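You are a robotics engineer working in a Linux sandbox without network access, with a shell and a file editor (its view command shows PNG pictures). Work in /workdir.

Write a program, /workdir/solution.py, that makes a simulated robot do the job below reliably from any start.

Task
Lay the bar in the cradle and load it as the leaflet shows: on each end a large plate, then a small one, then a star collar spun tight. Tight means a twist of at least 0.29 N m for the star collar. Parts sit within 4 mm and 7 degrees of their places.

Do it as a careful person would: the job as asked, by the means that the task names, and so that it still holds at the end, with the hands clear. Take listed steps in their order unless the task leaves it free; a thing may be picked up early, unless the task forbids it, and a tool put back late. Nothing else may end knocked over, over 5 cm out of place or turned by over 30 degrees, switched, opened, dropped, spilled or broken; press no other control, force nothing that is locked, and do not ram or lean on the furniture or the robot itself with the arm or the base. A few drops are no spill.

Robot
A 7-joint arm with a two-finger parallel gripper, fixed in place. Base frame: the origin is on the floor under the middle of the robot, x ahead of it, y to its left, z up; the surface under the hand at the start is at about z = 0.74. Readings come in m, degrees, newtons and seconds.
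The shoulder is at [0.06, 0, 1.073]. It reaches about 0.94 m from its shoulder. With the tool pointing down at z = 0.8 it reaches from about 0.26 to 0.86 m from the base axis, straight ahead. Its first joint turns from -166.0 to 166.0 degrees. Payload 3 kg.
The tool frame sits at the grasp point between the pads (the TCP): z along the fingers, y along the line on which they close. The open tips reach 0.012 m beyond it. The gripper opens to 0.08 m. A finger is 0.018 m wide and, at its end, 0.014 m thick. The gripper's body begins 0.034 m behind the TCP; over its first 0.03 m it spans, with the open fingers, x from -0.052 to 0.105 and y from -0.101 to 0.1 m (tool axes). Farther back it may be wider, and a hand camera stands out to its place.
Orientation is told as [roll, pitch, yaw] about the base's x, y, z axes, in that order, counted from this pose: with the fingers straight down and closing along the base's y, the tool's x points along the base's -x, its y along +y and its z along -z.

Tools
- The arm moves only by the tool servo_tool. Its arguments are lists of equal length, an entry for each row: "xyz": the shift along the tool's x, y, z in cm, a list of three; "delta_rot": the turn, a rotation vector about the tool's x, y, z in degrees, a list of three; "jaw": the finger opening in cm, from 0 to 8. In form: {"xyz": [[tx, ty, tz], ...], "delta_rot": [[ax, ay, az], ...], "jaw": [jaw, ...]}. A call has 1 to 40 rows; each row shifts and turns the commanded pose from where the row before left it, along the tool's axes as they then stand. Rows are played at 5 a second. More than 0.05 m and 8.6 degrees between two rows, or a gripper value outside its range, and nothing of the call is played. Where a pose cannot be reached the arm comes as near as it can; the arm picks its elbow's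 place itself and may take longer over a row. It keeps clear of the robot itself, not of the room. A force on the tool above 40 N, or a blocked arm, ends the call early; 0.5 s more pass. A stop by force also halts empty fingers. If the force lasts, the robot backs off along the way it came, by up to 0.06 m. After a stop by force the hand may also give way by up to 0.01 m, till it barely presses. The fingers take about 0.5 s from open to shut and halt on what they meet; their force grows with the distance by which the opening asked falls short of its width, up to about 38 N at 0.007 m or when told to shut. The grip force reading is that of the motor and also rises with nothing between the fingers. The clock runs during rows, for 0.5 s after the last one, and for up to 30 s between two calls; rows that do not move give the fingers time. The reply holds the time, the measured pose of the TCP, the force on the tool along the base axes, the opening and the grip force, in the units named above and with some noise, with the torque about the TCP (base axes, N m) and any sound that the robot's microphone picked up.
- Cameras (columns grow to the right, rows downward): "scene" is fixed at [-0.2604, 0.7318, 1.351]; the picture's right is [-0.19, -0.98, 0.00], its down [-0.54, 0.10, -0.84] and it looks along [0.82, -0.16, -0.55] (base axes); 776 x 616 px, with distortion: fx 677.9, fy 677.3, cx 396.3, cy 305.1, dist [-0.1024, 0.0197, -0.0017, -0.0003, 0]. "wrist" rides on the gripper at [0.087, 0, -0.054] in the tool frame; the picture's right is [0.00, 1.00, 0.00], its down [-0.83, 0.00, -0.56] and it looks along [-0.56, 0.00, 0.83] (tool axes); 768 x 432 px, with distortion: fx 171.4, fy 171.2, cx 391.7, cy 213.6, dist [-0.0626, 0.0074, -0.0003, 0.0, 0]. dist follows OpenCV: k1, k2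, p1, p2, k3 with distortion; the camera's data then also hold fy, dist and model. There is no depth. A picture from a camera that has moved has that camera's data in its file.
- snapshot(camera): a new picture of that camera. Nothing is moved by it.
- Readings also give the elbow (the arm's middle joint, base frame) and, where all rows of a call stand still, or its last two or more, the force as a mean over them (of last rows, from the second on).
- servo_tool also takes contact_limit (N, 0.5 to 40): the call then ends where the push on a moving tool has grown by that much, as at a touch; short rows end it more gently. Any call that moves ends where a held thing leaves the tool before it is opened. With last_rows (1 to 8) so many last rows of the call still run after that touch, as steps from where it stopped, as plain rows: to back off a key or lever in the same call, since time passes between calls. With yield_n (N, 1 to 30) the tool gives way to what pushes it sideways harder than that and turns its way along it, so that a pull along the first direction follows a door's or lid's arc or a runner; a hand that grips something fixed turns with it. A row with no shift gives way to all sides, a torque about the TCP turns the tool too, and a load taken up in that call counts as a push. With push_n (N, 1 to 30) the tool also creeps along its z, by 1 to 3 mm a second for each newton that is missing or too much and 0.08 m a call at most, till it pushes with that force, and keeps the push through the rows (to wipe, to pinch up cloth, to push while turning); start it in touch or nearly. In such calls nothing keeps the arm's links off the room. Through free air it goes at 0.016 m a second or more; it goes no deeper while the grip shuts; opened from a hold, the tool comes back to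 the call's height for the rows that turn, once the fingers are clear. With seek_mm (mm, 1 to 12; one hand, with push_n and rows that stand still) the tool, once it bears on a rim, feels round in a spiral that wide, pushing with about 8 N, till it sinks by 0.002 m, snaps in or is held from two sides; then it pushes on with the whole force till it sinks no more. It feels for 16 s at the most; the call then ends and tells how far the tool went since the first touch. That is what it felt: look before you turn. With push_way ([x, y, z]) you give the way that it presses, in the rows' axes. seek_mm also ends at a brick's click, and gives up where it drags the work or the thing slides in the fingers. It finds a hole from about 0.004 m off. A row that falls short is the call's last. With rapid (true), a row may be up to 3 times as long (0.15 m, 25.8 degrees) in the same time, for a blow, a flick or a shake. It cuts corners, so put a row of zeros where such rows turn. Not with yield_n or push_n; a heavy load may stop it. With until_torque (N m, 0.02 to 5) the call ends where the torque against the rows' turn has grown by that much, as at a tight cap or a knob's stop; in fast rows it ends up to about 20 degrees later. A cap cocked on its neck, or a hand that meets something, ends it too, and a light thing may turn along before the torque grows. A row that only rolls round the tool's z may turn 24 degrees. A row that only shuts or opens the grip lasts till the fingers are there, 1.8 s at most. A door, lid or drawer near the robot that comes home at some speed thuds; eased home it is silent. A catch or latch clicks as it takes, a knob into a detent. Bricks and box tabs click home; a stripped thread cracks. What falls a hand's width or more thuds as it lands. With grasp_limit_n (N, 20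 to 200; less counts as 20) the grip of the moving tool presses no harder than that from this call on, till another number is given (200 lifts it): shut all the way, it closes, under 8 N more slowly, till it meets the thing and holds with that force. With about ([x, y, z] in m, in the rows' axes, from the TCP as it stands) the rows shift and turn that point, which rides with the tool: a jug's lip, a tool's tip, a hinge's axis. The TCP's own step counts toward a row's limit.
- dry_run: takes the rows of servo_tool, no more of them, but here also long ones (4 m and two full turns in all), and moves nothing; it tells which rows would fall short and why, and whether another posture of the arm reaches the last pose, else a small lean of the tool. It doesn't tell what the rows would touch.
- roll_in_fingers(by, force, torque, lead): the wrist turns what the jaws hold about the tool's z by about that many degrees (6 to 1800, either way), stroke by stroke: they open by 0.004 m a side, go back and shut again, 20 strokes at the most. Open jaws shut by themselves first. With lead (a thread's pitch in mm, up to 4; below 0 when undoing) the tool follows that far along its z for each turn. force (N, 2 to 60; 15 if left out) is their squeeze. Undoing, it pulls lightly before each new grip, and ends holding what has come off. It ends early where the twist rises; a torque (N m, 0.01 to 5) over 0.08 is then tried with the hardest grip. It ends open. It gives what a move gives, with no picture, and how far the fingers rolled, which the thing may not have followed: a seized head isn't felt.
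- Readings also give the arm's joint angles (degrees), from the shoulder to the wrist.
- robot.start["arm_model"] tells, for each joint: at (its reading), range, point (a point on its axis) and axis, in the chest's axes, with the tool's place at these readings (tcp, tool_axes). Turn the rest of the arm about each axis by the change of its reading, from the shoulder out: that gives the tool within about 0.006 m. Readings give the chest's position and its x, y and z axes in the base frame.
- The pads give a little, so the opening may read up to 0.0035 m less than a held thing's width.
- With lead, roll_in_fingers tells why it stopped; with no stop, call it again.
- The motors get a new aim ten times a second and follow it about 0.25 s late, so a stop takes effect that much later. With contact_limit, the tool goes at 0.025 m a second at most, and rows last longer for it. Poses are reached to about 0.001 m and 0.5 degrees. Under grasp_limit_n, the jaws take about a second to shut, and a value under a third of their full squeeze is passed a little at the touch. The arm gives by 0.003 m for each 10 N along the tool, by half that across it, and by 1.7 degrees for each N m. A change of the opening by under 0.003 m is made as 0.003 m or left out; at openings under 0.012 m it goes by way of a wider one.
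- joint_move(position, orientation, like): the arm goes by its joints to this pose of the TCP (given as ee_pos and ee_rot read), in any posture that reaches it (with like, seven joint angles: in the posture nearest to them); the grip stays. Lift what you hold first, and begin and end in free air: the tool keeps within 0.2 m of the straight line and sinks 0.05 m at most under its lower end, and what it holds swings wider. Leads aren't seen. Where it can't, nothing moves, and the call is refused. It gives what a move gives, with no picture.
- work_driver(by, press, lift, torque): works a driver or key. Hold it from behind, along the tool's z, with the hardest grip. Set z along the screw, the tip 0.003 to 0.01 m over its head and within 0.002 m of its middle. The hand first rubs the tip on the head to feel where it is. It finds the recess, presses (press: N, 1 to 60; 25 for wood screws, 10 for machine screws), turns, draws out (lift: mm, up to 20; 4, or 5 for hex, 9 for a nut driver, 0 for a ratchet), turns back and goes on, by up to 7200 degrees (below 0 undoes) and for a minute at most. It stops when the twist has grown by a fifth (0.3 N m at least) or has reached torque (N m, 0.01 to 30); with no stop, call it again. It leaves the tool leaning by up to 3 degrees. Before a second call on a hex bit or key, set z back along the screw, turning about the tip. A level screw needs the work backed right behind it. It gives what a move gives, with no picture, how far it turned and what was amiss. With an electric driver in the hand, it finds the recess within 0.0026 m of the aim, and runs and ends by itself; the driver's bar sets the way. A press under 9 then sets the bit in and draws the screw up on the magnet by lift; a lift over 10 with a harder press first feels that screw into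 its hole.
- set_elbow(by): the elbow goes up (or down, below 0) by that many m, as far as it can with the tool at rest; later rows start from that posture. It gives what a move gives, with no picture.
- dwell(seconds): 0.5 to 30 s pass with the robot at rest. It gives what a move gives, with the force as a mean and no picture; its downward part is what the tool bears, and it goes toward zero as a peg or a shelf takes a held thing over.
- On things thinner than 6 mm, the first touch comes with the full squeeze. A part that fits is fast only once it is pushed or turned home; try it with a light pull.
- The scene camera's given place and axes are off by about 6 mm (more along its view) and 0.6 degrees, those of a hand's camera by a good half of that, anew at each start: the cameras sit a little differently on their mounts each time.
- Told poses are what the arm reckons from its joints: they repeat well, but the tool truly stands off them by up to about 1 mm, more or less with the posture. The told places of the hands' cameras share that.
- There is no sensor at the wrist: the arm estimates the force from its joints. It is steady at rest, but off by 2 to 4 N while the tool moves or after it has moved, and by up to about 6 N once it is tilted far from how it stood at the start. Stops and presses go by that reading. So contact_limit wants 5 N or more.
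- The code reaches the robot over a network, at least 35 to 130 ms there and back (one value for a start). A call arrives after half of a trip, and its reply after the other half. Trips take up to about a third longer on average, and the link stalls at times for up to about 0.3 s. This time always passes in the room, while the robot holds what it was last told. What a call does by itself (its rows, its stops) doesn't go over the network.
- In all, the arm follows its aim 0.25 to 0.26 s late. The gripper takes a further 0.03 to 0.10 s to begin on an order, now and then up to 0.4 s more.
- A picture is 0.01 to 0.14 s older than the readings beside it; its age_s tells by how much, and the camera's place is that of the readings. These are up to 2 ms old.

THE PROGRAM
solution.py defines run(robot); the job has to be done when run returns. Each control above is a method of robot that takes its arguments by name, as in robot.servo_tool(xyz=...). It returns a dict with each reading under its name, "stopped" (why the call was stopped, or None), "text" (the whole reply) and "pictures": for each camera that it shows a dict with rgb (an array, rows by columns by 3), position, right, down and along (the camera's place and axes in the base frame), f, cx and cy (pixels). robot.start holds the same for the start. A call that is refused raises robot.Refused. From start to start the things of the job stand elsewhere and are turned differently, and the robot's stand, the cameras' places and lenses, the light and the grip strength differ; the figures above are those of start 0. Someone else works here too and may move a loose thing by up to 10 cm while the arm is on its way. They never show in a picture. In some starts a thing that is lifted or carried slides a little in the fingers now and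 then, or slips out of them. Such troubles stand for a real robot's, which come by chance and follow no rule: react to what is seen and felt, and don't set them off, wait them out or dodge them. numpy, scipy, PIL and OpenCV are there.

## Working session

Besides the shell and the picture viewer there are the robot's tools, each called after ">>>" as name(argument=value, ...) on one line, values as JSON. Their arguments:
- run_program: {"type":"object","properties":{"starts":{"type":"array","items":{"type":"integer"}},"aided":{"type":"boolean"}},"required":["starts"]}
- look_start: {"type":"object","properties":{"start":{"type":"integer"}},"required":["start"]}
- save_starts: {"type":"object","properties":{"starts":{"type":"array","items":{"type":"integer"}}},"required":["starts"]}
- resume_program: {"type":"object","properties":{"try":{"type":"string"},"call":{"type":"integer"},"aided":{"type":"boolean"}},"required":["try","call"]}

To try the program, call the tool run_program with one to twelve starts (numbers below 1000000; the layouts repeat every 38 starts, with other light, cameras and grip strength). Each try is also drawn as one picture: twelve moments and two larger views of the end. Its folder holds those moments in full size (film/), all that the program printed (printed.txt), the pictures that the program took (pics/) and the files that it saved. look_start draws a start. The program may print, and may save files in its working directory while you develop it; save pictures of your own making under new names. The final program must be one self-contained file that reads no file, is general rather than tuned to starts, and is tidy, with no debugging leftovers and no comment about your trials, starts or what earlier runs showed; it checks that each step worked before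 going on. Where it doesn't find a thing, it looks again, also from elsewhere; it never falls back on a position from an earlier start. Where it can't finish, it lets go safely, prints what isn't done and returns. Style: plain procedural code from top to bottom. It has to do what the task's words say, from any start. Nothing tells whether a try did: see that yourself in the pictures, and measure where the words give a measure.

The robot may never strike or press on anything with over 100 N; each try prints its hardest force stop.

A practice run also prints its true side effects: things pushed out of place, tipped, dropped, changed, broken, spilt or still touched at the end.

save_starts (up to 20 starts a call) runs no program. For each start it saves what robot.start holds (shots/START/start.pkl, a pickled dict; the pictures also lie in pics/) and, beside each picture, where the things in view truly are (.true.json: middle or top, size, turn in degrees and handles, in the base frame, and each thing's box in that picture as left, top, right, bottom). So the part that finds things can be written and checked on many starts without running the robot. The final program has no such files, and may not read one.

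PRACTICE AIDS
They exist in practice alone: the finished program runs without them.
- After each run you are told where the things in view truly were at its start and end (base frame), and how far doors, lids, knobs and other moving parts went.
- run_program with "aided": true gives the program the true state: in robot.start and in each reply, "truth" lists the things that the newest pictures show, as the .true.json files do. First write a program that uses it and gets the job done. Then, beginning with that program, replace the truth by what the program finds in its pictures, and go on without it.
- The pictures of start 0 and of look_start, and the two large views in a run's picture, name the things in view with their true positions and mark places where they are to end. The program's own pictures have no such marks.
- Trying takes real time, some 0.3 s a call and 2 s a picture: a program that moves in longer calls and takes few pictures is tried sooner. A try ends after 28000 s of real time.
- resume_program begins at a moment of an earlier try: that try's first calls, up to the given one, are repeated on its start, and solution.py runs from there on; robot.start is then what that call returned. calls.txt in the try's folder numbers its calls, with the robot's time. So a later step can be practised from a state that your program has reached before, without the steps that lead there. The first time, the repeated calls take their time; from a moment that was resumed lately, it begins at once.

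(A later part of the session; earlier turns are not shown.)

View /workdir/runs/031_start37/film.png

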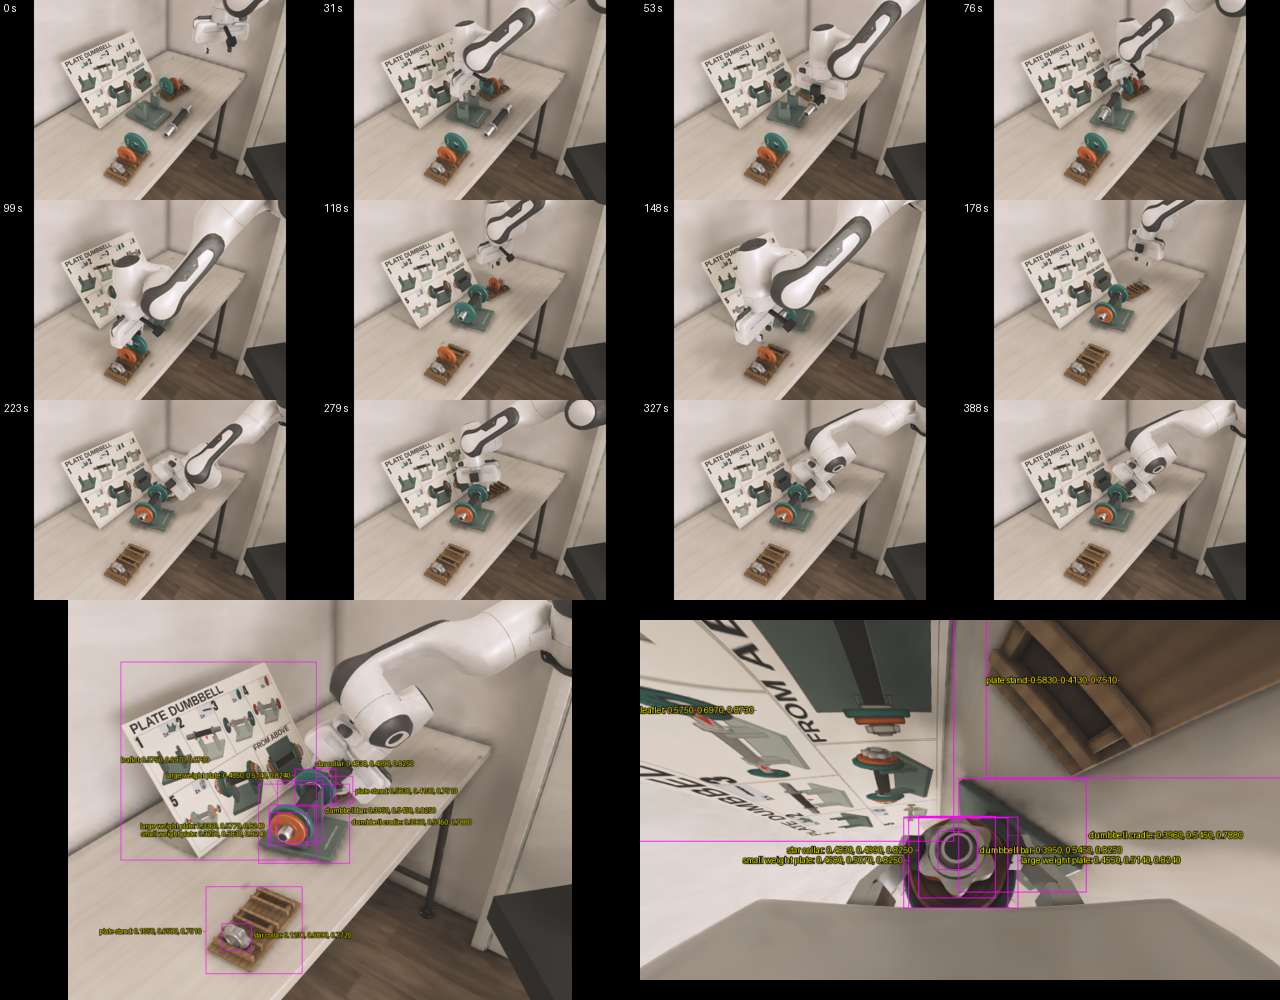

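```bash
cd /workdir && grep '^  \[' runs/031_start37/log.txt | sed -n '7,24p;79,92p;119,138p;187,200p;221,229p' | cut -c1-170; grep -l "0.828" runs/*/solution.py
```

```text
  [7] servo n12 j8.0 t19 p [0.4177, 0.5581, 0.8952] [0.0, 0.3, 46.1] F [-1.7, 0.2, 0.1] w 0.0801 0.0 q [54, 32, 4, 101, -3, 48, 13]  
  [8] snap wrist
  [9] servo n3 j8.0 t21 p [0.4183, 0.5587, 0.8631] [-0.1, -0.3, 44.9] F [-0.5, 0.1, 0.4] w 0.0801 0.0 q [54, 35, 3, 101, -3, 44, 14]  
  [10] servo n2 j8.0 t22 p [0.4183, 0.5587, 0.8631] [-0.1, -0.3, 44.9] F [-0.5, 0.1, 0.3] w 0.0801 0.0 q [54, 35, 3, 101, -3, 44, 14]  
  [11] servo n4 j8.0 t24 p [0.4185, 0.5589, 0.8282] [0.0, 0.4, 44.9] F [-0.6, -0.3, 0.2] w 0.0801 0.1 q [54, 39, 4, 100, -3, 42, 14]  
  [12] servo n5 j8.0 t25 p [0.42, 0.557, 0.8303] [-0.5, 0.1, 58.7] F [-1.6, 0.4, -1.3] w 0.0801 0.0 q [52, 38, 6, 100, -6, 42, 2] STOP stopped in row 5: the force on the 
  [13] servo n1 j8.0 t26 p [0.4202, 0.5573, 0.8311] [-0.6, 0.1, 60.4] F [-1.9, -0.6, -0.1] w 0.0801 0.2 q [52, 38, 6, 100, -7, 42, 1] STOP stopped in row 1: the force on 
  [14] servo n4 j8.0 t28 p [0.4176, 0.559, 0.8947] [-0.5, 0.1, 60.7] F [-1.7, 0.1, 1.3] w 0.0801 0.1 q [51, 32, 7, 100, -6, 48, 0]  
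  [15] snap wrist
  [16] servo n4 j8.0 t30 p [0.4191, 0.5584, 0.8951] [0.2, 0.1, 55.5] F [-1.2, 0.2, -0.7] w 0.0801 0.0 q [51, 32, 7, 100, -5, 48, 5]  
  [17] snap wrist
  [18] servo n3 j8.0 t31 p [0.4197, 0.558, 0.8633] [0.2, 0.0, 55.0] F [-0.6, 0.3, 0.6] w 0.0801 0.1 q [51, 35, 6, 101, -5, 45, 5]  
  [19] servo n2 j8.0 t32 p [0.4196, 0.558, 0.8624] [-0.3, -0.2, 55.0] F [0.3, 0.3, 0.1] w 0.0801 0.0 q [52, 35, 6, 101, -6, 44, 6]  
  [20] servo n4 j8.0 t34 p [0.4186, 0.558, 0.8283] [0.0, 0.0, 54.7] F [-0.3, -0.9, 0.3] w 0.0801 0.0 q [52, 38, 6, 100, -6, 41, 6]  
  [21] servo n3 j8.0 t35 p [0.4197, 0.557, 0.8294] [-0.2, 0.0, 67.4] F [-0.3, -3.5, 2.9] w 0.0798 0.0 q [50, 38, 8, 101, -8, 42, -5]  
  [22] servo n1 j8.0 t36 p [0.4185, 0.5575, 0.8285] [-0.1, 0.0, 63.0] F [-0.8, -1.2, -0.7] w 0.0801 0.1 q [50, 38, 8, 101, -7, 41, -1]  
  [23] servo n4 j8.0 t37 p [0.4191, 0.5579, 0.8948] [-0.1, 0.0, 63.1] F [-0.2, -0.5, -1.6] w 0.0801 0.1 q [49, 32, 9, 101, -6, 48, -2]  
  [24] snap wrist
  [79] servo n4 j0.0 t126 p [0.5821, 0.411, 0.852] [-0.1, 0.2, 33.1] F [-0.7, 0.9, -3.1] w 0.0114 29.2 q [38, 36, 1, 100, -1, 44, 6]  
  [80] servo n7 j0.0 t128 p [0.5043, 0.4819, 0.8528] [-0.3, 0.1, 60.6] F [-0.6, 0.4, -1.3] w 0.0114 29.3 q [41, 35, 7, 103, -7, 43, -9]  
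  [81] snap wrist
  [82] servo n2 j0.0 t130 p [0.5019, 0.4821, 0.8538] [-0.3, 0.1, 60.5] F [0.3, 1.1, -2.5] w 0.0114 29.4 q [41, 34, 7, 103, -7, 43, -9]  
  [83] servo n2 j0.0 t131 p [0.5018, 0.4817, 0.8539] [-0.3, 0.1, 60.5] F [0.5, -0.6, -3.1] w 0.0114 29.0 q [41, 34, 7, 103, -7, 43, -9]  
  [84] servo n7 j0.0 t133 p [0.4866, 0.4903, 0.8532] [0.1, -0.3, 60.9] F [1.0, 3.3, -5.6] w 0.0114 30.0 q [42, 34, 8, 105, -6, 42, -8]  
  [85] servo n4 j0.0 t134 p [0.4823, 0.4928, 0.8532] [0.1, -0.4, 60.6] F [7.0, -0.3, -6.5] w 0.0114 29.0 q [42, 34, 8, 105, -6, 41, -7]  
  [86] servo n2 j1.8 t136 p [0.4836, 0.4928, 0.8554] [0.3, -0.6, 60.5] F [0.8, -0.5, 3.0] w 0.0179 0.0 q [42, 34, 8, 105, -6, 42, -8]  
  [87] servo n4 j1.8 t138 p [0.4792, 0.4937, 0.9154] [0.1, -0.1, 60.6] F [-1.5, -0.1, -0.8] w 0.0185 0.0 q [41, 28, 9, 104, -6, 48, -8]  
  [88] snap wrist
  [89] servo n4 j0.0 t139 p [0.5075, 0.481, 0.8535] [0.1, -0.1, 60.6] F [0.3, 0.3, 0.9] w 0.0 20.2 q [40, 35, 8, 103, -6, 43, -10]  
  [90] servo n9 j0.0 t142 p [0.4823, 0.4949, 0.8537] [0.1, -0.1, 60.5] F [5.1, -2.3, 2.0] w 0.0 20.0 q [42, 34, 8, 104, -7, 42, -7]  
  [91] servo n5 j0.0 t143 p [0.4854, 0.4924, 0.9151] [0.1, 0.0, 60.6] F [-1.1, 0.4, -1.0] w 0.0 19.5 q [41, 28, 9, 104, -6, 49, -8]  
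  [92] snap wrist
  [119] servo n5 j0.0 t189 p [0.6127, 0.3673, 0.83] [-0.4, -15.3, 123.2] F [0.1, -0.7, -2.1] w 0.0504 29.2 q [9, 42, 24, 100, -1, 42, -95]  
  [120] servo n11 j0.0 t192 p [0.5083, 0.4802, 0.8304] [-15.6, -14.6, 154.6] F [-0.6, 0.2, -0.6] w 0.0504 29.4 q [12, 41, 33, 110, -3, 26, -112]  
  [121] snap wrist
  [122] servo n2 j0.0 t193 p [0.5102, 0.4809, 0.8291] [-15.6, -14.6, 155.0] F [-0.6, -0.5, -0.8] w 0.0504 29.5 q [12, 42, 33, 110, -4, 26, -113]  
  [123] servo n2 j0.0 t194 p [0.5098, 0.4801, 0.8303] [-15.5, -15.1, 155.0] F [-1.6, 0.0, -3.1] w 0.0504 28.9 q [12, 42, 34, 110, -3, 27, -113]  
  [124] servo n8 j0.0 t196 p [0.4944, 0.4895, 0.8303] [-15.6, -14.7, 154.7] F [-1.8, -2.8, 0.4] w 0.0504 28.8 q [14, 41, 34, 111, -4, 25, -111]  
  [125] servo n4 j0.0 t198 p [0.4901, 0.4914, 0.8303] [-15.5, -14.6, 154.8] F [1.2, -5.5, -0.1] w 0.0504 28.6 q [14, 41, 34, 111, -4, 25, -111]  
  [126] servo n6 j0.0 t199 p [0.4914, 0.4938, 0.8303] [15.7, -14.6, 146.7] F [2.4, -4.7, 1.5] w 0.0504 28.9 q [27, 50, 25, 83, -8, 69, -98]  
  [127] servo n2 j6.6 t201 p [0.4914, 0.4938, 0.8303] [15.6, -14.7, 146.7] F [-0.6, -1.2, -0.1] w 0.0655 0.1 q [27, 50, 25, 83, -8, 69, -98]  
  [128] servo n4 j6.6 t202 p [0.4891, 0.4955, 0.9148] [15.6, -14.6, 146.7] F [-1.4, 0.4, -0.9] w 0.0655 0.1 q [26, 43, 27, 82, -6, 77, -97]  
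  [129] servo n7 j6.6 t204 p [0.4275, 0.5287, 0.9096] [-0.1, 0.0, 150.8] F [-0.7, 1.5, 0.4] w 0.0655 0.1 q [32, 30, 26, 105, -17, 49, -85]  
  [130] snap wrist
  [131] servo n3 j6.6 t206 p [0.4971, 0.4896, 0.8971] [0.0, -15.1, 151.3] F [-0.9, 0.5, -0.6] w 0.0655 0.0 q [18, 37, 31, 99, -4, 53, -104]  
  [132] servo n4 j6.6 t208 p [0.4905, 0.4927, 0.8268] [0.0, -15.0, 151.4] F [0.2, -0.4, -0.8] w 0.0655 0.0 q [21, 43, 29, 99, -7, 46, -103]  
  [133] servo n2 j6.6 t208 p [0.4907, 0.4935, 0.8278] [0.0, -15.0, 151.4] F [0.1, 0.0, -0.3] w 0.0655 0.1 q [21, 43, 29, 99, -7, 46, -103]  
  [134] servo n2 j6.6 t210 p [0.4906, 0.4931, 0.8275] [-14.3, -14.5, 155.3] F [-1.4, 0.7, -1.0] w 0.0655 0.1 q [14, 41, 33, 110, -5, 27, -110]  
  [135] servo n2 j0.0 t211 p [0.4897, 0.4925, 0.8269] [-14.3, -14.6, 155.2] F [-1.1, 1.3, -1.4] w 0.0471 28.6 q [14, 41, 33, 110, -5, 27, -110]  
  [136] servo n4 j0.0 t212 p [0.4905, 0.4934, 0.8272] [15.5, -14.5, 147.6] F [-1.6, -2.2, 0.0] w 0.0471 28.5 q [27, 50, 25, 83, -9, 69, -98]  
  [137] servo n2 j6.6 t213 p [0.4905, 0.4946, 0.8269] [15.4, -14.5, 147.6] F [-0.6, -1.2, -0.3] w 0.066 0.1 q [27, 50, 25, 83, -9, 69, -98]  
  [138] servo n8 j6.6 t215 p [0.4894, 0.4917, 0.8273] [-46.0, -10.4, 162.5] F [-2.0, 0.6, -2.4] w 0.066 0.0 q [-4, 55, 49, 123, -9, -13, -129]  
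  [187] servo n2 j0.0 t306 p [0.4859, 0.4934, 0.8267] [-46.0, -10.6, 162.2] F [-1.6, -0.4, -1.9] w 0.0471 29.2 q [-5, 62, 64, 113, 70, -15, -207]  
  [188] servo n8 j0.0 t309 p [0.4865, 0.496, 0.8269] [15.7, -14.4, 147.4] F [-0.2, -2.3, -1.0] w 0.0468 28.5 q [52, 47, -7, 83, 16, 70, -112]  
  [189] servo n2 j6.6 t310 p [0.4866, 0.4968, 0.8271] [15.7, -14.4, 147.4] F [1.0, 0.6, -1.0] w 0.0658 0.1 q [52, 47, -7, 83, 16, 70, -111]  
  [190] servo n5 j6.6 t312 p [0.4951, 0.4902, 0.8969] [0.1, -14.8, 151.6] F [0.0, 0.5, -0.8] w 0.0658 0.1 q [49, 32, -4, 98, 20, 55, -118]  
  [191] servo n6 j6.6 t314 p [0.4261, 0.5278, 0.9096] [0.1, -0.3, 151.6] F [0.9, 0.6, -0.8] w 0.0658 0.0 q [64, 27, -10, 106, 6, 48, -100]  
  [192] snap wrist
  [193] servo n3 j6.6 t315 p [0.4925, 0.4933, 0.8977] [0.1, -14.8, 151.7] F [0.4, 0.0, -0.2] w 0.0658 0.1 q [49, 32, -4, 98, 20, 56, -118]  
  [194] servo n4 j6.6 t317 p [0.4859, 0.4961, 0.8275] [0.1, -14.8, 151.7] F [-0.7, 0.2, -0.5] w 0.0658 0.0 q [50, 39, -4, 98, 23, 49, -121]  
  [195] servo n2 j6.6 t318 p [0.4852, 0.4964, 0.8279] [0.1, -14.8, 151.2] F [0.5, 1.1, 0.2] w 0.0658 0.0 q [50, 39, -4, 99, 23, 48, -120]  
  [196] servo n6 j6.6 t320 p [0.4848, 0.4939, 0.8272] [-45.6, -10.6, 162.0] F [-1.2, 0.6, 0.0] w 0.0658 0.0 q [-5, 61, 64, 112, 73, -15, -210]  
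  [197] servo n2 j0.0 t321 p [0.4846, 0.4947, 0.8263] [-45.7, -10.6, 162.2] F [-0.4, -2.7, -0.5] w 0.0471 29.0 q [-5, 61, 64, 112, 73, -15, -210]  
  [198] servo n8 j0.0 t324 p [0.4846, 0.4963, 0.8258] [15.6, -14.3, 147.4] F [-1.5, -3.4, 0.2] w 0.0468 28.2 q [51, 47, -6, 83, 16, 69, -111]  
  [199] servo n2 j6.6 t325 p [0.4851, 0.4976, 0.8272] [15.1, -14.5, 147.5] F [-0.3, 0.2, -0.2] w 0.0658 0.0 q [51, 46, -5, 84, 16, 69, -111]  
  [200] servo n8 j6.6 t328 p [0.4836, 0.4947, 0.8282] [-46.0, -10.2, 162.1] F [-0.8, 2.1, -1.8] w 0.0658 0.2 q [-6, 63, 66, 113, 70, -16, -208]  
  [221] servo n2 j0.0 t369 p [0.483, 0.4953, 0.8268] [-46.1, -10.6, 162.2] F [1.4, -2.0, -1.1] w 0.0473 28.9 q [-6, 64, 66, 113, 71, -17, -210]  
  [222] servo n8 j0.0 t371 p [0.4834, 0.4978, 0.8265] [15.5, -14.5, 147.5] F [-1.0, -3.9, -0.5] w 0.0468 27.8 q [51, 47, -5, 83, 16, 70, -111]  
  [223] servo n2 j6.6 t372 p [0.4836, 0.4989, 0.8274] [15.5, -14.5, 147.5] F [1.2, -1.1, -0.4] w 0.0658 0.0 q [51, 47, -5, 83, 16, 70, -111]  
  [224] servo n8 j6.6 t375 p [0.4822, 0.4953, 0.8264] [-46.3, -10.7, 162.3] F [-2.6, -0.5, -3.3] w 0.0658 0.0 q [-6, 64, 66, 113, 70, -17, -209]  
  [225] servo n2 j0.0 t377 p [0.4822, 0.496, 0.826] [-46.3, -10.7, 162.3] F [-0.4, -1.5, -1.7] w 0.0471 28.9 q [-6, 64, 66, 113, 70, -17, -208]  
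  [226] servo n8 j0.0 t379 p [0.4825, 0.4977, 0.8255] [15.7, -14.5, 147.5] F [-0.8, -3.4, -0.3] w 0.0468 27.5 q [51, 47, -5, 83, 16, 70, -111]  
  [227] servo n2 j6.6 t380 p [0.483, 0.4987, 0.8272] [15.2, -14.7, 147.6] F [0.0, 0.2, 0.5] w 0.0658 0.0 q [51, 46, -5, 84, 16, 69, -111]  
  [228] servo n8 j6.6 t382 p [0.4818, 0.4941, 0.8263] [-45.9, -10.2, 162.1] F [-4.1, -3.2, -5.1] w 0.0666 2.5 q [-6, 64, 66, 113, 69, -17, -208]  
  [229] servo n2 j0.0 t388 p [0.4824, 0.4923, 0.8232] [-45.7, -10.0, 162.3] F [-2.0, -5.6, -11.8] w 0.0577 29.1 q [-6, 64, 66, 113, 70, -17, -209]  
```

```bash
cd /workdir && cat build.sh && wc -l src/*.py tools/*.py && cat src/a_head.py src/b_models.py
```

```text
#!/bin/bash
# build.sh [dev [experiment.py]]
cd /workdir; cat src/*.py > solution.py
[ -n "$2" ] && cat $2 >> solution.py
[ -n "$1" ] && cat tools/dev.py >> solution.py
python -m py_compile solution.py && wc -l solution.py
   85 src/a_head.py
   30 src/b_models.py
  203 src/c_vision.py
  118 src/d_motion.py
  122 src/e_scene.py
  289 src/f_job.py
   80 tools/base.py
   21 tools/cam.py
   11 tools/data.py
   65 tools/dev.py
   22 tools/drift.py
   58 tools/exp_thread.py
   18 tools/lay.py
   15 tools/mont.py
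   12 tools/summ.py
   19 tools/summ2.py
   15 tools/topview.py
   30 tools/vis.py
 1213 total
"""Lay the dumbbell bar in its cradle, load the plates and spin the star collars tight."""
from types import SimpleNamespace

import cv2
import numpy as np
from scipy.ndimage import map_coordinates
from scipy.optimize import least_squares
from scipy.spatial.transform import Rotation

AXIS, ACROSS, UP = np.eye(3)
SIDES = (-1, 1)
TOOL_DOWN = np.diag([-1.0, 1.0, -1.0])
SHOULDER = np.array([0.06, 0.0, 1.073])
TABLE = 0.74
BAR_HEIGHT = 0.8245
HOVER = 0.895


class Trouble(Exception):
    """A step did not work."""


# ---------------------------------------------------------------- geometry

def unit(v):
    return np.asarray(v, float) / np.linalg.norm(v)


def rotation(degrees):
    return Rotation.from_rotvec(degrees, degrees=True).as_matrix()


def turn(axis, degrees):
    return rotation(unit(axis) * degrees)


def swing(a, b):
    """The smallest turn from direction a to direction b, as a rotation vector in degrees."""
    axis = np.cross(a, b)
    size = np.linalg.norm(axis)
    return axis / max(size, 1e-9) * np.degrees(np.arctan2(size, a @ b))


def level(degrees):
    return np.array([np.cos(np.radians(degrees)), np.sin(np.radians(degrees)), 0.0])


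def heading(v):
    return np.degrees(np.arctan2(v[1], v[0]))


def wrap(degrees, period=360):
    return (degrees + period / 2) % period - period / 2


def bearing(p):
    return heading(p - SHOULDER)


def reach(p):
    return np.linalg.norm((p - SHOULDER)[..., :2], axis=-1)


def at_height(p, z):
    return np.array([p[0], p[1], z])


def pointing_down(yaw):
    """The tool's attitude with the fingers down and the camera looking toward this heading."""
    return turn(UP, yaw) @ TOOL_DOWN


def box(x0, x1, y0, y1, z0, z1):
    return np.array([[x, y, z] for x in (x0, x1) for y in (y0, y1) for z in (z0, z1)])


def lathe(radius, x0, x1, bevel=0.0):
    rings = [(x0, radius - bevel), (x1, radius - bevel)] + [(x0 + bevel, radius), (x1 - bevel, radius)] * (bevel > 0)
    return np.array([[x, *(r * level(a)[:2])] for x, r in rings for a in np.arange(0, 360, 7.5)])


def placed(solids, p, R=np.eye(3)):
    return [(material, p + corners @ R.T) for material, corners in solids]


# ---------------------------------------------------------------- shapes
# A shape is a list of convex solids, each with its material. Its x runs along the bar or the bore.

PRONG = ((0.0147, 0.07), (0.024, 0.07), (0.024, 0.096), (0.019, 0.096), (0.0147, 0.089))
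LOBE = [(0, 0)] + [(0.0231 + 0.003 * np.cos(np.radians(6 * a))) * level(a)[:2] for a in range(-30, 31, 5)]
CRADLE = ([("green", box(-0.065, 0.065, -0.08, 0.08, 0, 0.0102))]
          + [("green", box(s * 0.042, s * 0.0537, -0.024, 0.024, 0.01, 0.07)) for s in SIDES]
          + [("green", np.array([[s * x, t * y, z] for x in (0.042, 0.0537) for y, z in PRONG]))
             for s in SIDES for t in SIDES])
BAR = ([("black", lathe(0.0139, -0.0558, 0.0558))]
       + [("chrome", lathe(0.0218, s * 0.0558, s * 0.0612)) for s in SIDES]
       + [("chrome", lathe(0.0118, s * 0.0612, s * 0.1078)) for s in SIDES])
LARGE = [("teal", lathe(0.046, -0.0065, 0.0065, bevel=0.0015))]
SMALL = [("orange", lathe(0.0365, -0.006, 0.006, bevel=0.0015))]
COLLAR = ([("chrome", np.array([[x, y, z] for x in (-0.0062, 0.0062) for y, z in LOBE]) @ turn(AXIS, a))
           for a in range(0, 360, 60)] + [("chrome", lathe(0.0175, -0.009, 0.009))])
STAND = ([("wood", box(-0.08, 0.08, -0.045, 0.045, 0, 0.006))]
         + [("wood", box(x - 0.003, x + 0.003, -0.04, 0.04, 0.006, 0.022))
            for x in (-0.062, -0.042, -0.0095, 0.0092, 0.039, 0.0645)])
HAND = [box(-0.02, 0.02, -0.1, 0.1, -0.05, -0.034), box(-0.032, 0.032, -0.1, 0.1, -0.1, -0.05),
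        box(0.02, 0.105, -0.03, 0.03, -0.1, -0.034), box(-0.055, 0.055, -0.055, 0.055, -0.27, -0.064)]
PADS = np.array([[-0.0006, s * 0.0455, 0.0026] for s in SIDES])
HEADINGS = [turn(UP, a) for a in range(0, 360, 10)]

# Where the parts stand in a stand, how far from the bar's middle they belong, and the thread's pitch.
SLOTS = {"large plate": np.array([-0.052, 0, 0.054]), "small plate": np.array([0, 0, 0.044]),
         "collar": np.array([0.052, 0, 0.032])}
SEATS = {"large plate": 0.0675, "small plate": 0.08, "collar": 0.0948}
PITCH = 0.002
TRIES = [(0, 0.0003)] * 2 + [(r * level(a))[:2] for r in (0.0022, 0.004) for a in range(90, 450, 60)]
```

```bash
cd /workdir && cat src/c_vision.py src/d_motion.py
```

```text
# ---------------------------------------------------------------- seeing

def ramp(x, zero, one):
    return np.clip((x - zero) / (one - zero), 0, 1)


def make_view(picture, shift=np.zeros(3)):
    """A picture with its camera, moved by shift along its own axes, and a map of each material's colour."""
    rgb = picture["rgb"].astype(np.float32) + 4
    grey = rgb.mean(2)
    low, high = np.percentile(grey, [55, 90])
    rgb /= np.median(rgb[(grey >= low) & (grey <= high)], 0)
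    log = np.log(cv2.GaussianBlur(rgb, (0, 0), 0.9))
    red, blue, light = log[..., 0] - log[..., 1], log[..., 2] - log[..., 1], log[..., 1]
    neutral = ramp(blue, -0.13, -0.07) * ramp(red, 0.11, 0.06)
    maps = {
        "teal": ramp(red, -0.2, -0.32),
        "orange": ramp(red, 0.26, 0.36),
        "green": ramp(red, -0.05, -0.1) * ramp(red, -0.32, -0.22) * ramp(light, -0.1, -0.25),
        "black": ramp(light, -0.55, -0.8) * ramp(red, -0.12, -0.07) * neutral,
        "wood": ramp(blue, -0.07, -0.13) * ramp(red, 0.36, 0.26) * ramp(light, -0.25, -0.45),
    }
    axes = np.array([picture["right"], picture["down"], picture["along"]])
    return {"eye": np.array(picture["position"]) + shift @ axes, "axes": axes, "picture": picture, "maps": maps,
            "rgb": cv2.GaussianBlur(rgb, (0, 0), 0.6), "last_row": 325 if picture["f"] < 400 else grey.shape[0],
            "fingers": []}


def project(view, points):
    lens = view["picture"]
    q = (points - view["eye"]) @ view["axes"].T
    depth = np.maximum(q[..., 2], 1e-3)
    x, y = q[..., 0] / depth, q[..., 1] / depth
    k1, k2, p1, p2, k3 = lens["dist"]
    r2 = x * x + y * y
    gain = 1 + r2 * (k1 + r2 * (k2 + r2 * k3))
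    pixels = np.stack([lens["f"] * (x * gain + 2 * p1 * x * y + p2 * (r2 + 2 * x * x)) + lens["cx"],
                       lens["fy"] * (y * gain + p1 * (r2 + 2 * y * y) + 2 * p2 * x * y) + lens["cy"]], -1)
    return np.where((r2 < 7)[..., None], pixels, -1.0)


def in_view(view, pixels):
    return (pixels > 1).all(-1) & (pixels < [view["rgb"].shape[1] - 2, view["last_row"] - 2]).all(-1)


def sample(image, pixels):
    return map_coordinates(image, [pixels[..., 1], pixels[..., 0]], order=1, mode="nearest")


def camera_shift(pictures, p, R):
    """How far the wrist camera is off its told place, from where the open pads show. p, R: the last tool pose."""
    grey = np.max([g / np.median(g) for g in (picture["rgb"].mean(2) for picture in pictures)], 0)
    seen = []
    for left in (260, 395):
        part = cv2.GaussianBlur(grey, (0, 0), 0.6)[240:325, left:left + 135]
        square = np.ones((5, 5))
        dark = cv2.morphologyEx((part < 0.62).astype(np.uint8), cv2.MORPH_OPEN, square)
        count, labels, stats, _ = cv2.connectedComponentsWithStats(dark)
        if count < 2:
            raise Trouble("the finger pads do not show")
        pad = labels == 1 + stats[1:, cv2.CC_STAT_AREA].argmax()
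        black, white = np.median(part[pad]), np.maximum(cv2.dilate(part, square), 0.7)
        weight = cv2.dilate(pad.astype(np.uint8), square) * ramp((part - black) / (white - black), 0.7, 0.3)
        rows, columns = np.indices(part.shape)
        seen += [left + np.average(columns, weights=weight), 240 + np.average(rows, weights=weight)]
    view = make_view(pictures[-1])
    return least_squares(lambda shift: project(view, p + PADS @ R.T - shift @ view["axes"]).ravel() - seen,
                         np.zeros(3), x_scale=1e-3).x


def silhouettes(view, solids):
    """For each solid in front of the camera: its material, rim corners, their flat image, and its distance."""
    found = []
    for material, corners in solids:
        q = (corners - view["eye"]) @ view["axes"].T
        if q[:, 2].min() > 0.01:
            flat = view["picture"]["f"] * q[:, :2] / q[:, 2:]
            ring = cv2.convexHull(flat.astype(np.float32), returnPoints=False).ravel()
            ring = np.append(ring, ring[0])
            found.append((material, corners[ring], flat[ring], np.linalg.norm(q.mean(0))))
    return found


def outline(view, solids, others=()):
    """Points on the visible rim of the solids, with their pixel normals, material by material."""
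    own = silhouettes(view, solids)
    covers = own + silhouettes(view, list(others) + view["fingers"])
    found = []
    for material, corners, flat, _ in own:
        run = np.append(0, np.cumsum(np.linalg.norm(np.diff(flat, axis=0), axis=1)))
        marks = np.linspace(0, run[-1], int(np.clip(run[-1] / 2.5, 12, 150)), endpoint=False) + 0.3
        points, ahead = (np.stack([np.interp(m, run, c) for c in corners.T], 1) for m in (marks, marks + 0.05))
        q = (points - view["eye"]) @ view["axes"].T
        spots = view["picture"]["f"] * q[:, :2] / q[:, 2:]
        pixels = project(view, points)
        keep = in_view(view, pixels) & (points[:, 2] > TABLE + 0.004)
        low, high = flat.min(0), flat.max(0)
        for other, _, rim, distance in covers:
            if rim is not flat and (rim.min(0) < high).all() and (rim.max(0) > low).all():
                side = np.diff(rim, axis=0)
                inward = np.stack([-side[:, 1], side[:, 0]], 1) / (np.linalg.norm(side, axis=1)[:, None] + 1e-9)
                covered = (spots @ inward.T - (rim[:-1] * inward).sum(1)).min(1) > -1.0
                keep &= ~(covered & ((other == material) | (distance < np.linalg.norm(q, axis=1))))
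        tangent = project(view, ahead) - pixels
        normal = np.stack([tangent[:, 1], -tangent[:, 0]], 1) / (np.linalg.norm(tangent, axis=1)[:, None] + 1e-12)
        found.append((material, points[keep], normal[keep]))
    return found


def edge_offsets(view, material, pixels, normals, span):
    """How far along each normal the material's edge lies, and how clear that edge is."""
    steps = np.arange(-span - 3, span + 3.01, 0.5)
    line = pixels[:, None] + steps[None, :, None] * normals[:, None]
    colour = np.stack([sample(view["rgb"][..., k], line) for k in range(3)], -1)
    slope = np.linalg.norm(colour[:, 7:-5] - colour[:, 5:-7], axis=-1)
    clear = np.zeros_like(slope)
    clear[:, 1:-1] = (slope[:, 1:-1] >= slope[:, :-2]) & (slope[:, 1:-1] > slope[:, 2:])
    clear *= ramp(slope, 0.015, 0.08)
    if material in view["maps"]:
        member = sample(view["maps"][material], line)
        clear *= np.maximum(member[:, :-12], member[:, 2:-10]) * (1 - 0.8 * member[:, 12:])
    best = (clear * (0.2 + slope) * np.exp(-0.7 * (steps[6:-6] / span) ** 2)).argmax(1).clip(1, slope.shape[1] - 2)
    a, b, c = (slope[np.arange(len(best)), best + k] for k in (-1, 0, 1))
    fine = np.clip(0.25 * (a - c) / np.minimum(a - 2 * b + c, -1e-6), -0.25, 0.25)
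    return steps[6:-6][best] + fine, clear[np.arange(len(best)), best]


def fit(views, shape, p, R, freedom, others=(), spans=(10, 8, 6, 4, 3, 2, 2)):
    """Move a shape onto the edges in the views. Gives the share of its rim that was seen there, and its pose.

    freedom is the doubt in the first guess along (mm) and about (degrees) the shape's own axes."""
    scale = np.array(freedom, float) * np.repeat([0.001, np.pi / 180], 3)
    state, share = np.zeros(6), 0.0
    for span in spans:
        slopes, errors, weights = [np.zeros((0, 6))], [[]], [[]]
        for view in views:
            for material, points, normals in outline(view, placed(shape, p, R), others):
                pixels = project(view, points)
                offset, clear = edge_offsets(view, material, pixels, normals, span)
                moves = list(R.T) + [np.cross(axis, points - p) for axis in R.T]
                slopes.append(np.stack([((project(view, points + 1e-5 * m) - pixels) * normals).sum(1) / 1e-5
                                        for m in moves], 1) * scale)
                errors.append(offset)
                weights.append(clear)
        slopes, errors, weights = (np.concatenate(x) for x in (slopes, errors, weights))
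        if len(errors) < 10:
            return 0.0, p, R
        step = np.zeros(6)
        for spread in np.geomspace(span, 0.25 * span, 6):
            w = weights / (1 + ((errors - slopes @ step) / spread) ** 2) ** 2
            step = np.linalg.solve(slopes.T @ (slopes * w[:, None]) + 4 * np.eye(6),
                                   slopes.T @ (w * errors) - 4 * state)
        state += step
        p, R = p + R @ (step * scale)[:3], R @ Rotation.from_rotvec((step * scale)[3:]).as_matrix()
        share = np.mean((weights > 0.25) & (abs(errors - slopes @ step) < 1.0))
    return share, p, R


def contrast(view, shape, spots, R):
    """For each spot: the sum over the shape's rim of its colour just inside less just outside, and the count."""
    middle = spots.mean(0)
    margin = max(2.0, 0.005 * view["picture"]["f"] / np.linalg.norm(middle - view["eye"]))
    total, count = np.zeros(len(spots)), 0
    for material, points, normals in outline(view, placed(shape, middle, R)):
        if material in view["maps"]:
            pixels = project(view, spots[:, None] + points[::3] - middle)
            inside, outside = (sample(view["maps"][material], pixels + s * margin * normals[::3]) for s in SIDES)
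            total, count = total + (inside - outside).sum(1), count + pixels.shape[1]
    return total, count


def search(views, shape, centre, radius, attitudes, count=4):
    """The likeliest poses of a shape about a centre and at its height, by colour alone, best first."""
    size = np.ptp(shape[0][1], axis=0).max()
    steps = np.arange(-radius - size, radius + size, 0.006)
    grid = centre + np.stack(np.meshgrid(steps, steps, [0.0]), -1)[:, :, 0]
    pixels = [project(view, grid) for view in views]
    seen = np.array([in_view(view, px) for view, px in zip(views, pixels)])
    colour = np.array([sample(view["maps"][shape[0][0]], px) for view, px in zip(views, pixels)])
    agreed = ((colour * seen).sum(0) / np.maximum(seen.sum(0), min(2, len(views)))) ** 2
    rough = cv2.GaussianBlur(agreed, (0, 0), 2.5) - cv2.GaussianBlur(agreed, (0, 0), size / 0.012)
    rough[(np.linalg.norm(grid - centre, axis=-1) > radius) | (reach(grid) > 0.93)] = -1
    found = []
    for _ in range(count):
        distance = np.linalg.norm(grid - grid.reshape(-1, 3)[rough.argmax()], axis=-1)
        spots, scores = grid[distance < 0.5 * size], []
        for R in attitudes:
            totals, counts = zip(*(contrast(view, shape, spots, R) for view in views))
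            scores.append(sum(totals) / max(sum(counts), 15))
        k, n = np.unravel_index(np.argmax(scores), np.shape(scores))
        rough[(distance < 0.4 * size) | (np.linalg.norm(grid - spots[n], axis=-1) < 0.7 * size)] = -1
        found.append((scores[k][n], spots[n], attitudes[k]))
    found.sort(key=lambda f: -f[0])
    return [f for i, f in enumerate(found) if all(np.linalg.norm(f[1] - g[1]) > 0.7 * size for g in found[:i])]


def find(views, shape, centre, radius, attitudes=HEADINGS, count=4):
    """Poses of a shape that stands on the table, found by colour and borne out by its edges, best first."""
    found = [fit(views, shape, p, R, (6, 6, 0.01, 0.01, 0.01, 6), spans=(6, 5, 4, 3, 2, 2))
             for score, p, R in search(views, shape, centre, radius, attitudes, count) if score > 0.2]
    return sorted((f for f in found if f[0] > 0.35), key=lambda f: -f[0])


# ---------------------------------------------------------------- moving
# A pose is a pair of a point and a rotation matrix. The scene maps names to things, each with its shape,
# its pose (p, R) and what it is on: a stand, the cradle, the hand, or None for the table.

def tool_pose(reading):
    R = Rotation.from_euler("xyz", reading["ee_rot"], degrees=True).as_matrix() @ TOOL_DOWN
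    return np.array(reading["ee_pos"]), R


def shifted(pose, by):
    return pose[0] + by, pose[1]


def move(arm, *poses, jaw=None, step=0.03, rest=0, **options):
    """Go through the poses in straight lines, then rest. False where the arm was stopped or fell short."""
    arm.jaw = arm.jaw if jaw is None else jaw
    (p, R), rows = arm.aim, []
    for goal, attitude in poses:
        angle = np.degrees(Rotation.from_matrix(R.T @ attitude).magnitude())
        for left in range(int(max(np.linalg.norm(goal - p) / step, angle / 7.6)) + 1, 0, -1):
            shift = np.round(100 * R.T @ (goal - p) / left, 2)
            spin = np.round(Rotation.from_matrix(R.T @ attitude).as_rotvec(degrees=True) / left, 2)
            rows.append((shift.tolist(), spin.tolist()))
            p, R = p + R @ shift / 100, R @ rotation(spin)
    rows += [([0, 0, 0], [0, 0, 0])] * rest
    arm.aim = p, R
    for first in range(0, len(rows), 40):
        xyz, spins = map(list, zip(*rows[first:first + 40]))
        arm.reading = arm.robot.servo_tool(xyz=xyz, delta_rot=spins, jaw=[100 * arm.jaw] * len(xyz), **options)
        if arm.reading["stopped"] or "out of reach" in arm.reading["text"]:
            arm.aim = tool_pose(arm.reading)
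            return False
    return True


def grip(arm, opening):
    move(arm, jaw=opening, rest=2)
    return arm.reading["width"]


def settle(arm, pose, **options):
    """Go to a pose in free air and take out what the readings show to be left over."""
    for _ in range(2):
        arrived = move(arm, pose, rest=1, **options)
        arm.aim = tool_pose(arm.reading)
        if not arrived:
            return False
    return True


def shortfall(arm, pose, direction):
    return (pose[0] - tool_pose(arm.reading)[0]) @ direction


def wrist_room(pose):
    """What is left of the arm's stretch (m) at a pose, and the roll of the wrist (degrees) there."""
    p, R = pose
    x, y, z = (SHOULDER - p + 0.207 * R[:, 2]) @ R
    return 0.708 - np.hypot(z, np.hypot(x, y) - 0.088), 45 + wrap(heading((x, y)) - 45)


def corners_of(scene, but=()):
    return np.vstack([t.p + corners @ t.R.T for name, t in scene.items() if t.on != "hand" and name not in but
                      for _, corners in t.shape] + [np.zeros(3)])


def clearance(points, pose, bodies):
    """The least gap between bodies that ride with the tool, each taken as a box, and the points or the table."""
    p, R = pose
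    local = (points - p) @ R
    gaps = [np.linalg.norm(local - local.clip(body.min(0), body.max(0)), axis=1).min() for body in bodies]
    return min(gaps + [(p[2] + body @ R[2]).min() - TABLE for body in bodies])


def choose(scene, name, grips):
    """Of grips (cost, pose in the thing's own axes) the cheapest that is in reach and clear of other things."""
    thing, points = scene[name], corners_of(scene, but=[name])

    def merit(choice):
        cost, (p, R) = choice
        pose = thing.p + thing.R @ p, thing.R @ R
        stretch, roll = wrist_room(pose)
        fault = min(0, stretch, (150 - abs(roll - 45)) / 1000, clearance(points, pose, HAND) - 0.006)
        return 1e4 * fault - cost - 0.02 * abs(roll - 20)

    return max(grips, key=merit)[1]


def way(start, goal):
    """Poses from one to the other, with the wrist turning the way round that its joint allows."""
    ends = []
    for p, R in (start, goal):
        lean = swing(-UP, R[:, 2])
        yaw = heading(-rotation(-lean) @ R[:, 0])
        ends.append(np.array([*p, *lean, bearing(p) + 45 + wrap(yaw - bearing(p) - 45)]))
    change = ends[1] - ends[0]
    count = int(max(np.linalg.norm(change[:3]) / 0.028, np.linalg.norm(change[3:]) / 7)) + 2
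    return [(x[:3], rotation(x[3:6]) @ pointing_down(x[6])) for x in np.linspace(*ends, count)]


def travel(arm, scene, goal, jaw=None):
    """Go to a pose by the lowest way that keeps the hand and its load clear of everything."""
    half = max(arm.reading["width"], jaw or 0) / 2 + 0.02
    bodies = HAND + [box(-0.01, 0.01, -half, half, -0.034, 0.012)]
    for thing in scene.values():
        if thing.on == "hand":
            bodies += [corners for _, corners in placed(thing.shape, *arm.hold)]
    points = corners_of(scene)
    wanted = min(0.015, clearance(points, arm.aim, bodies), clearance(points, goal, bodies)) - 0.002
    for lift in np.arange(0, 0.15, 0.02):
        poses = way(shifted(arm.aim, lift * UP), shifted(goal, lift * UP))
        if min(clearance(points, pose, bodies) for pose in poses) > max(wanted, 0.004):
            break
    if not move(arm, *poses, goal, jaw=jaw, rest=1):
        raise Trouble(arm.reading["stopped"] or "the place is out of reach")
    arm.aim = tool_pose(arm.reading)
```

```bash
cd /workdir && cat src/e_scene.py
```

```text
# ---------------------------------------------------------------- keeping track of things

def look(arm):
    view = make_view(arm.robot.snapshot(camera="wrist")["pictures"]["wrist"], arm.shift)
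    half = arm.reading["width"] / 2
    fingers = [("finger", box(-0.01, 0.01, s * half, s * (half + 0.018), -0.034, 0.012)) for s in SIDES]
    view["fingers"] = placed(fingers, *tool_pose(arm.reading))
    return view


def with_load(scene, base):
    return [base] + [name for name, thing in scene.items() if thing.on == base]


def joint_shape(scene, names):
    """The things as one shape, in the axes of the first."""
    first = scene[names[0]]
    return [solid for name in names
            for solid in placed(scene[name].shape, (scene[name].p - first.p) @ first.R, first.R.T @ scene[name].R)]


def put(scene, names, p, R):
    """Give the first thing this pose, and take the others along."""
    origin, change = scene[names[0]].p, R @ scene[names[0]].R.T
    for name in names:
        scene[name].p, scene[name].R = p + change @ (scene[name].p - origin), change @ scene[name].R


def measure(views, scene, names, freedom, least=0.35, **options):
    """Fit things that move as one, and note their new pose if enough of their rim was seen."""
    others = [solid for name, t in scene.items() if name not in names for solid in placed(t.shape, t.p, t.R)]
    first = scene[names[0]]
    share, p, R = fit(views, joint_shape(scene, names), first.p, first.R, freedom, others, **options)
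    if share > least:
        put(scene, names, p, R)
    return share > least


def lookouts(centre):
    """Poses from which the wrist camera sees the table about a place, from three sides."""
    az = bearing(centre)
    middle = at_height(SHOULDER + level(az) * np.clip(reach(centre) - 0.12, 0.45, 0.68), 1.0)
    return [(middle + level(az + 90) * 0.1 * s, pointing_down(az + 50 * s)) for s in (-1, 0, 1)]


def look_round(arm, scene, centre):
    views = []
    for pose in lookouts(centre):
        travel(arm, scene, pose)
        views.append(look(arm))
    return views


def locate(arm, scene, base):
    """Bring up to date the place of a thing on the table and its load. Where it has gone, look round for it."""
    names, thing = with_load(scene, base), scene[base]
    views = [look(arm)]
    if measure(views, scene, names, (4, 4, 0, 0, 0, 3), least=0.5):
        return views
    attitudes = [turn(UP, a) @ thing.R for a in range(-60, 61, 10)]
    found = find(views, joint_shape(scene, names), thing.p, 0.14, attitudes)
    if not found:
        views = look_round(arm, scene, thing.p)
        found = find(views, joint_shape(scene, names), thing.p, 0.25, attitudes, count=6)
    if not found:
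        raise Trouble(f"the {base} was not found")
    put(scene, names, *found[0][1:])
    return views


def hover(arm, scene, name, grips, opening):
    """Hold the hand over a thing, freshly measured from there. Gives the pose in which to take it."""
    thing = scene[name]
    for _ in range(5):
        p, R = choose(scene, name, grips)
        above = at_height(thing.p + thing.R @ p, HOVER), thing.R @ R
        travel(arm, scene, above, jaw=opening)
        views = locate(arm, scene, thing.on or name)
        if thing.on and not measure(views, scene, [name], (1, 3, 0, 5, 0, 2), spans=(6, 4, 3, 2, 2)):
            raise Trouble(f"the {name} is not in its place")
        if len(views) == 1 and np.linalg.norm((thing.p + thing.R @ p - above[0])[:2]) < 0.015:
            return thing.p + thing.R @ p, thing.R @ R
    raise Trouble(f"the {name} could not be pinned down")


def survey(arm):
    """Find the cradle, the bar and the two stands with their parts, and set the wrist camera right."""
    scene, pictures = {}, dict(arm.robot.start["pictures"])
    first = pictures["wrist"]
    for attempt in range(4):
        views = [make_view(picture) for picture in pictures.values()]
        score, centre, _ = search(views, CRADLE, np.array([0.4, 0.2, TABLE]), 0.8, HEADINGS[:18], count=6)[0]
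        if score > 0.28:
            break
        p = at_height(arm.aim[0], 1.1)
        travel(arm, scene, (p, pointing_down(bearing(p) + 60 * (attempt - 1))))
        pictures = {camera: arm.robot.snapshot(camera=camera)["pictures"][camera] for camera in pictures}
    else:
        raise Trouble("the cradle was not found")
    pictures = [view["picture"] for view in look_round(arm, scene, centre)]
    arm.shift = camera_shift([first] + pictures, *tool_pose(arm.reading))
    views = [make_view(picture, arm.shift) for picture in pictures]
    loaded = LARGE + placed(SMALL, SLOTS["small plate"] - SLOTS["large plate"]) + placed(STAND, -SLOTS["large plate"])
    for aside in (-0.12, 0.12, None):
        cradles = find(views, CRADLE, centre, 0.15, HEADINGS[:18])
        bars = find(views, BAR, at_height(centre, 0.762), 0.35, HEADINGS[:18], count=6)
        stands = find(views, loaded, centre + SLOTS["large plate"][2] * UP, 0.55)[:2]
        if cradles and bars and bars[0][0] > 0.45 and len(stands) == 2:
            break
        if aside is None:
            raise Trouble("the cradle, the bar and both stands were not all found")
        views = look_round(arm, scene, centre + aside * level(bearing(centre) + 90))
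    scene["cradle"] = SimpleNamespace(shape=CRADLE, p=cradles[0][1], R=cradles[0][2], on=None)
    scene["bar"] = SimpleNamespace(shape=BAR, p=bars[0][1], R=bars[0][2], on=None)
    for side, (_, p, R) in zip(("right", "left"), sorted(stands, key=lambda stand: bearing(stand[1]))):
        p = p - R @ SLOTS["large plate"]
        scene[f"{side} stand"] = SimpleNamespace(shape=STAND, p=p, R=R, on=None)
        for kind, shape in (("large plate", LARGE), ("small plate", SMALL), ("collar", COLLAR)):
            scene[f"{side} {kind}"] = SimpleNamespace(shape=shape, p=p + R @ SLOTS[kind], R=R, on=f"{side} stand")
    return scene
```

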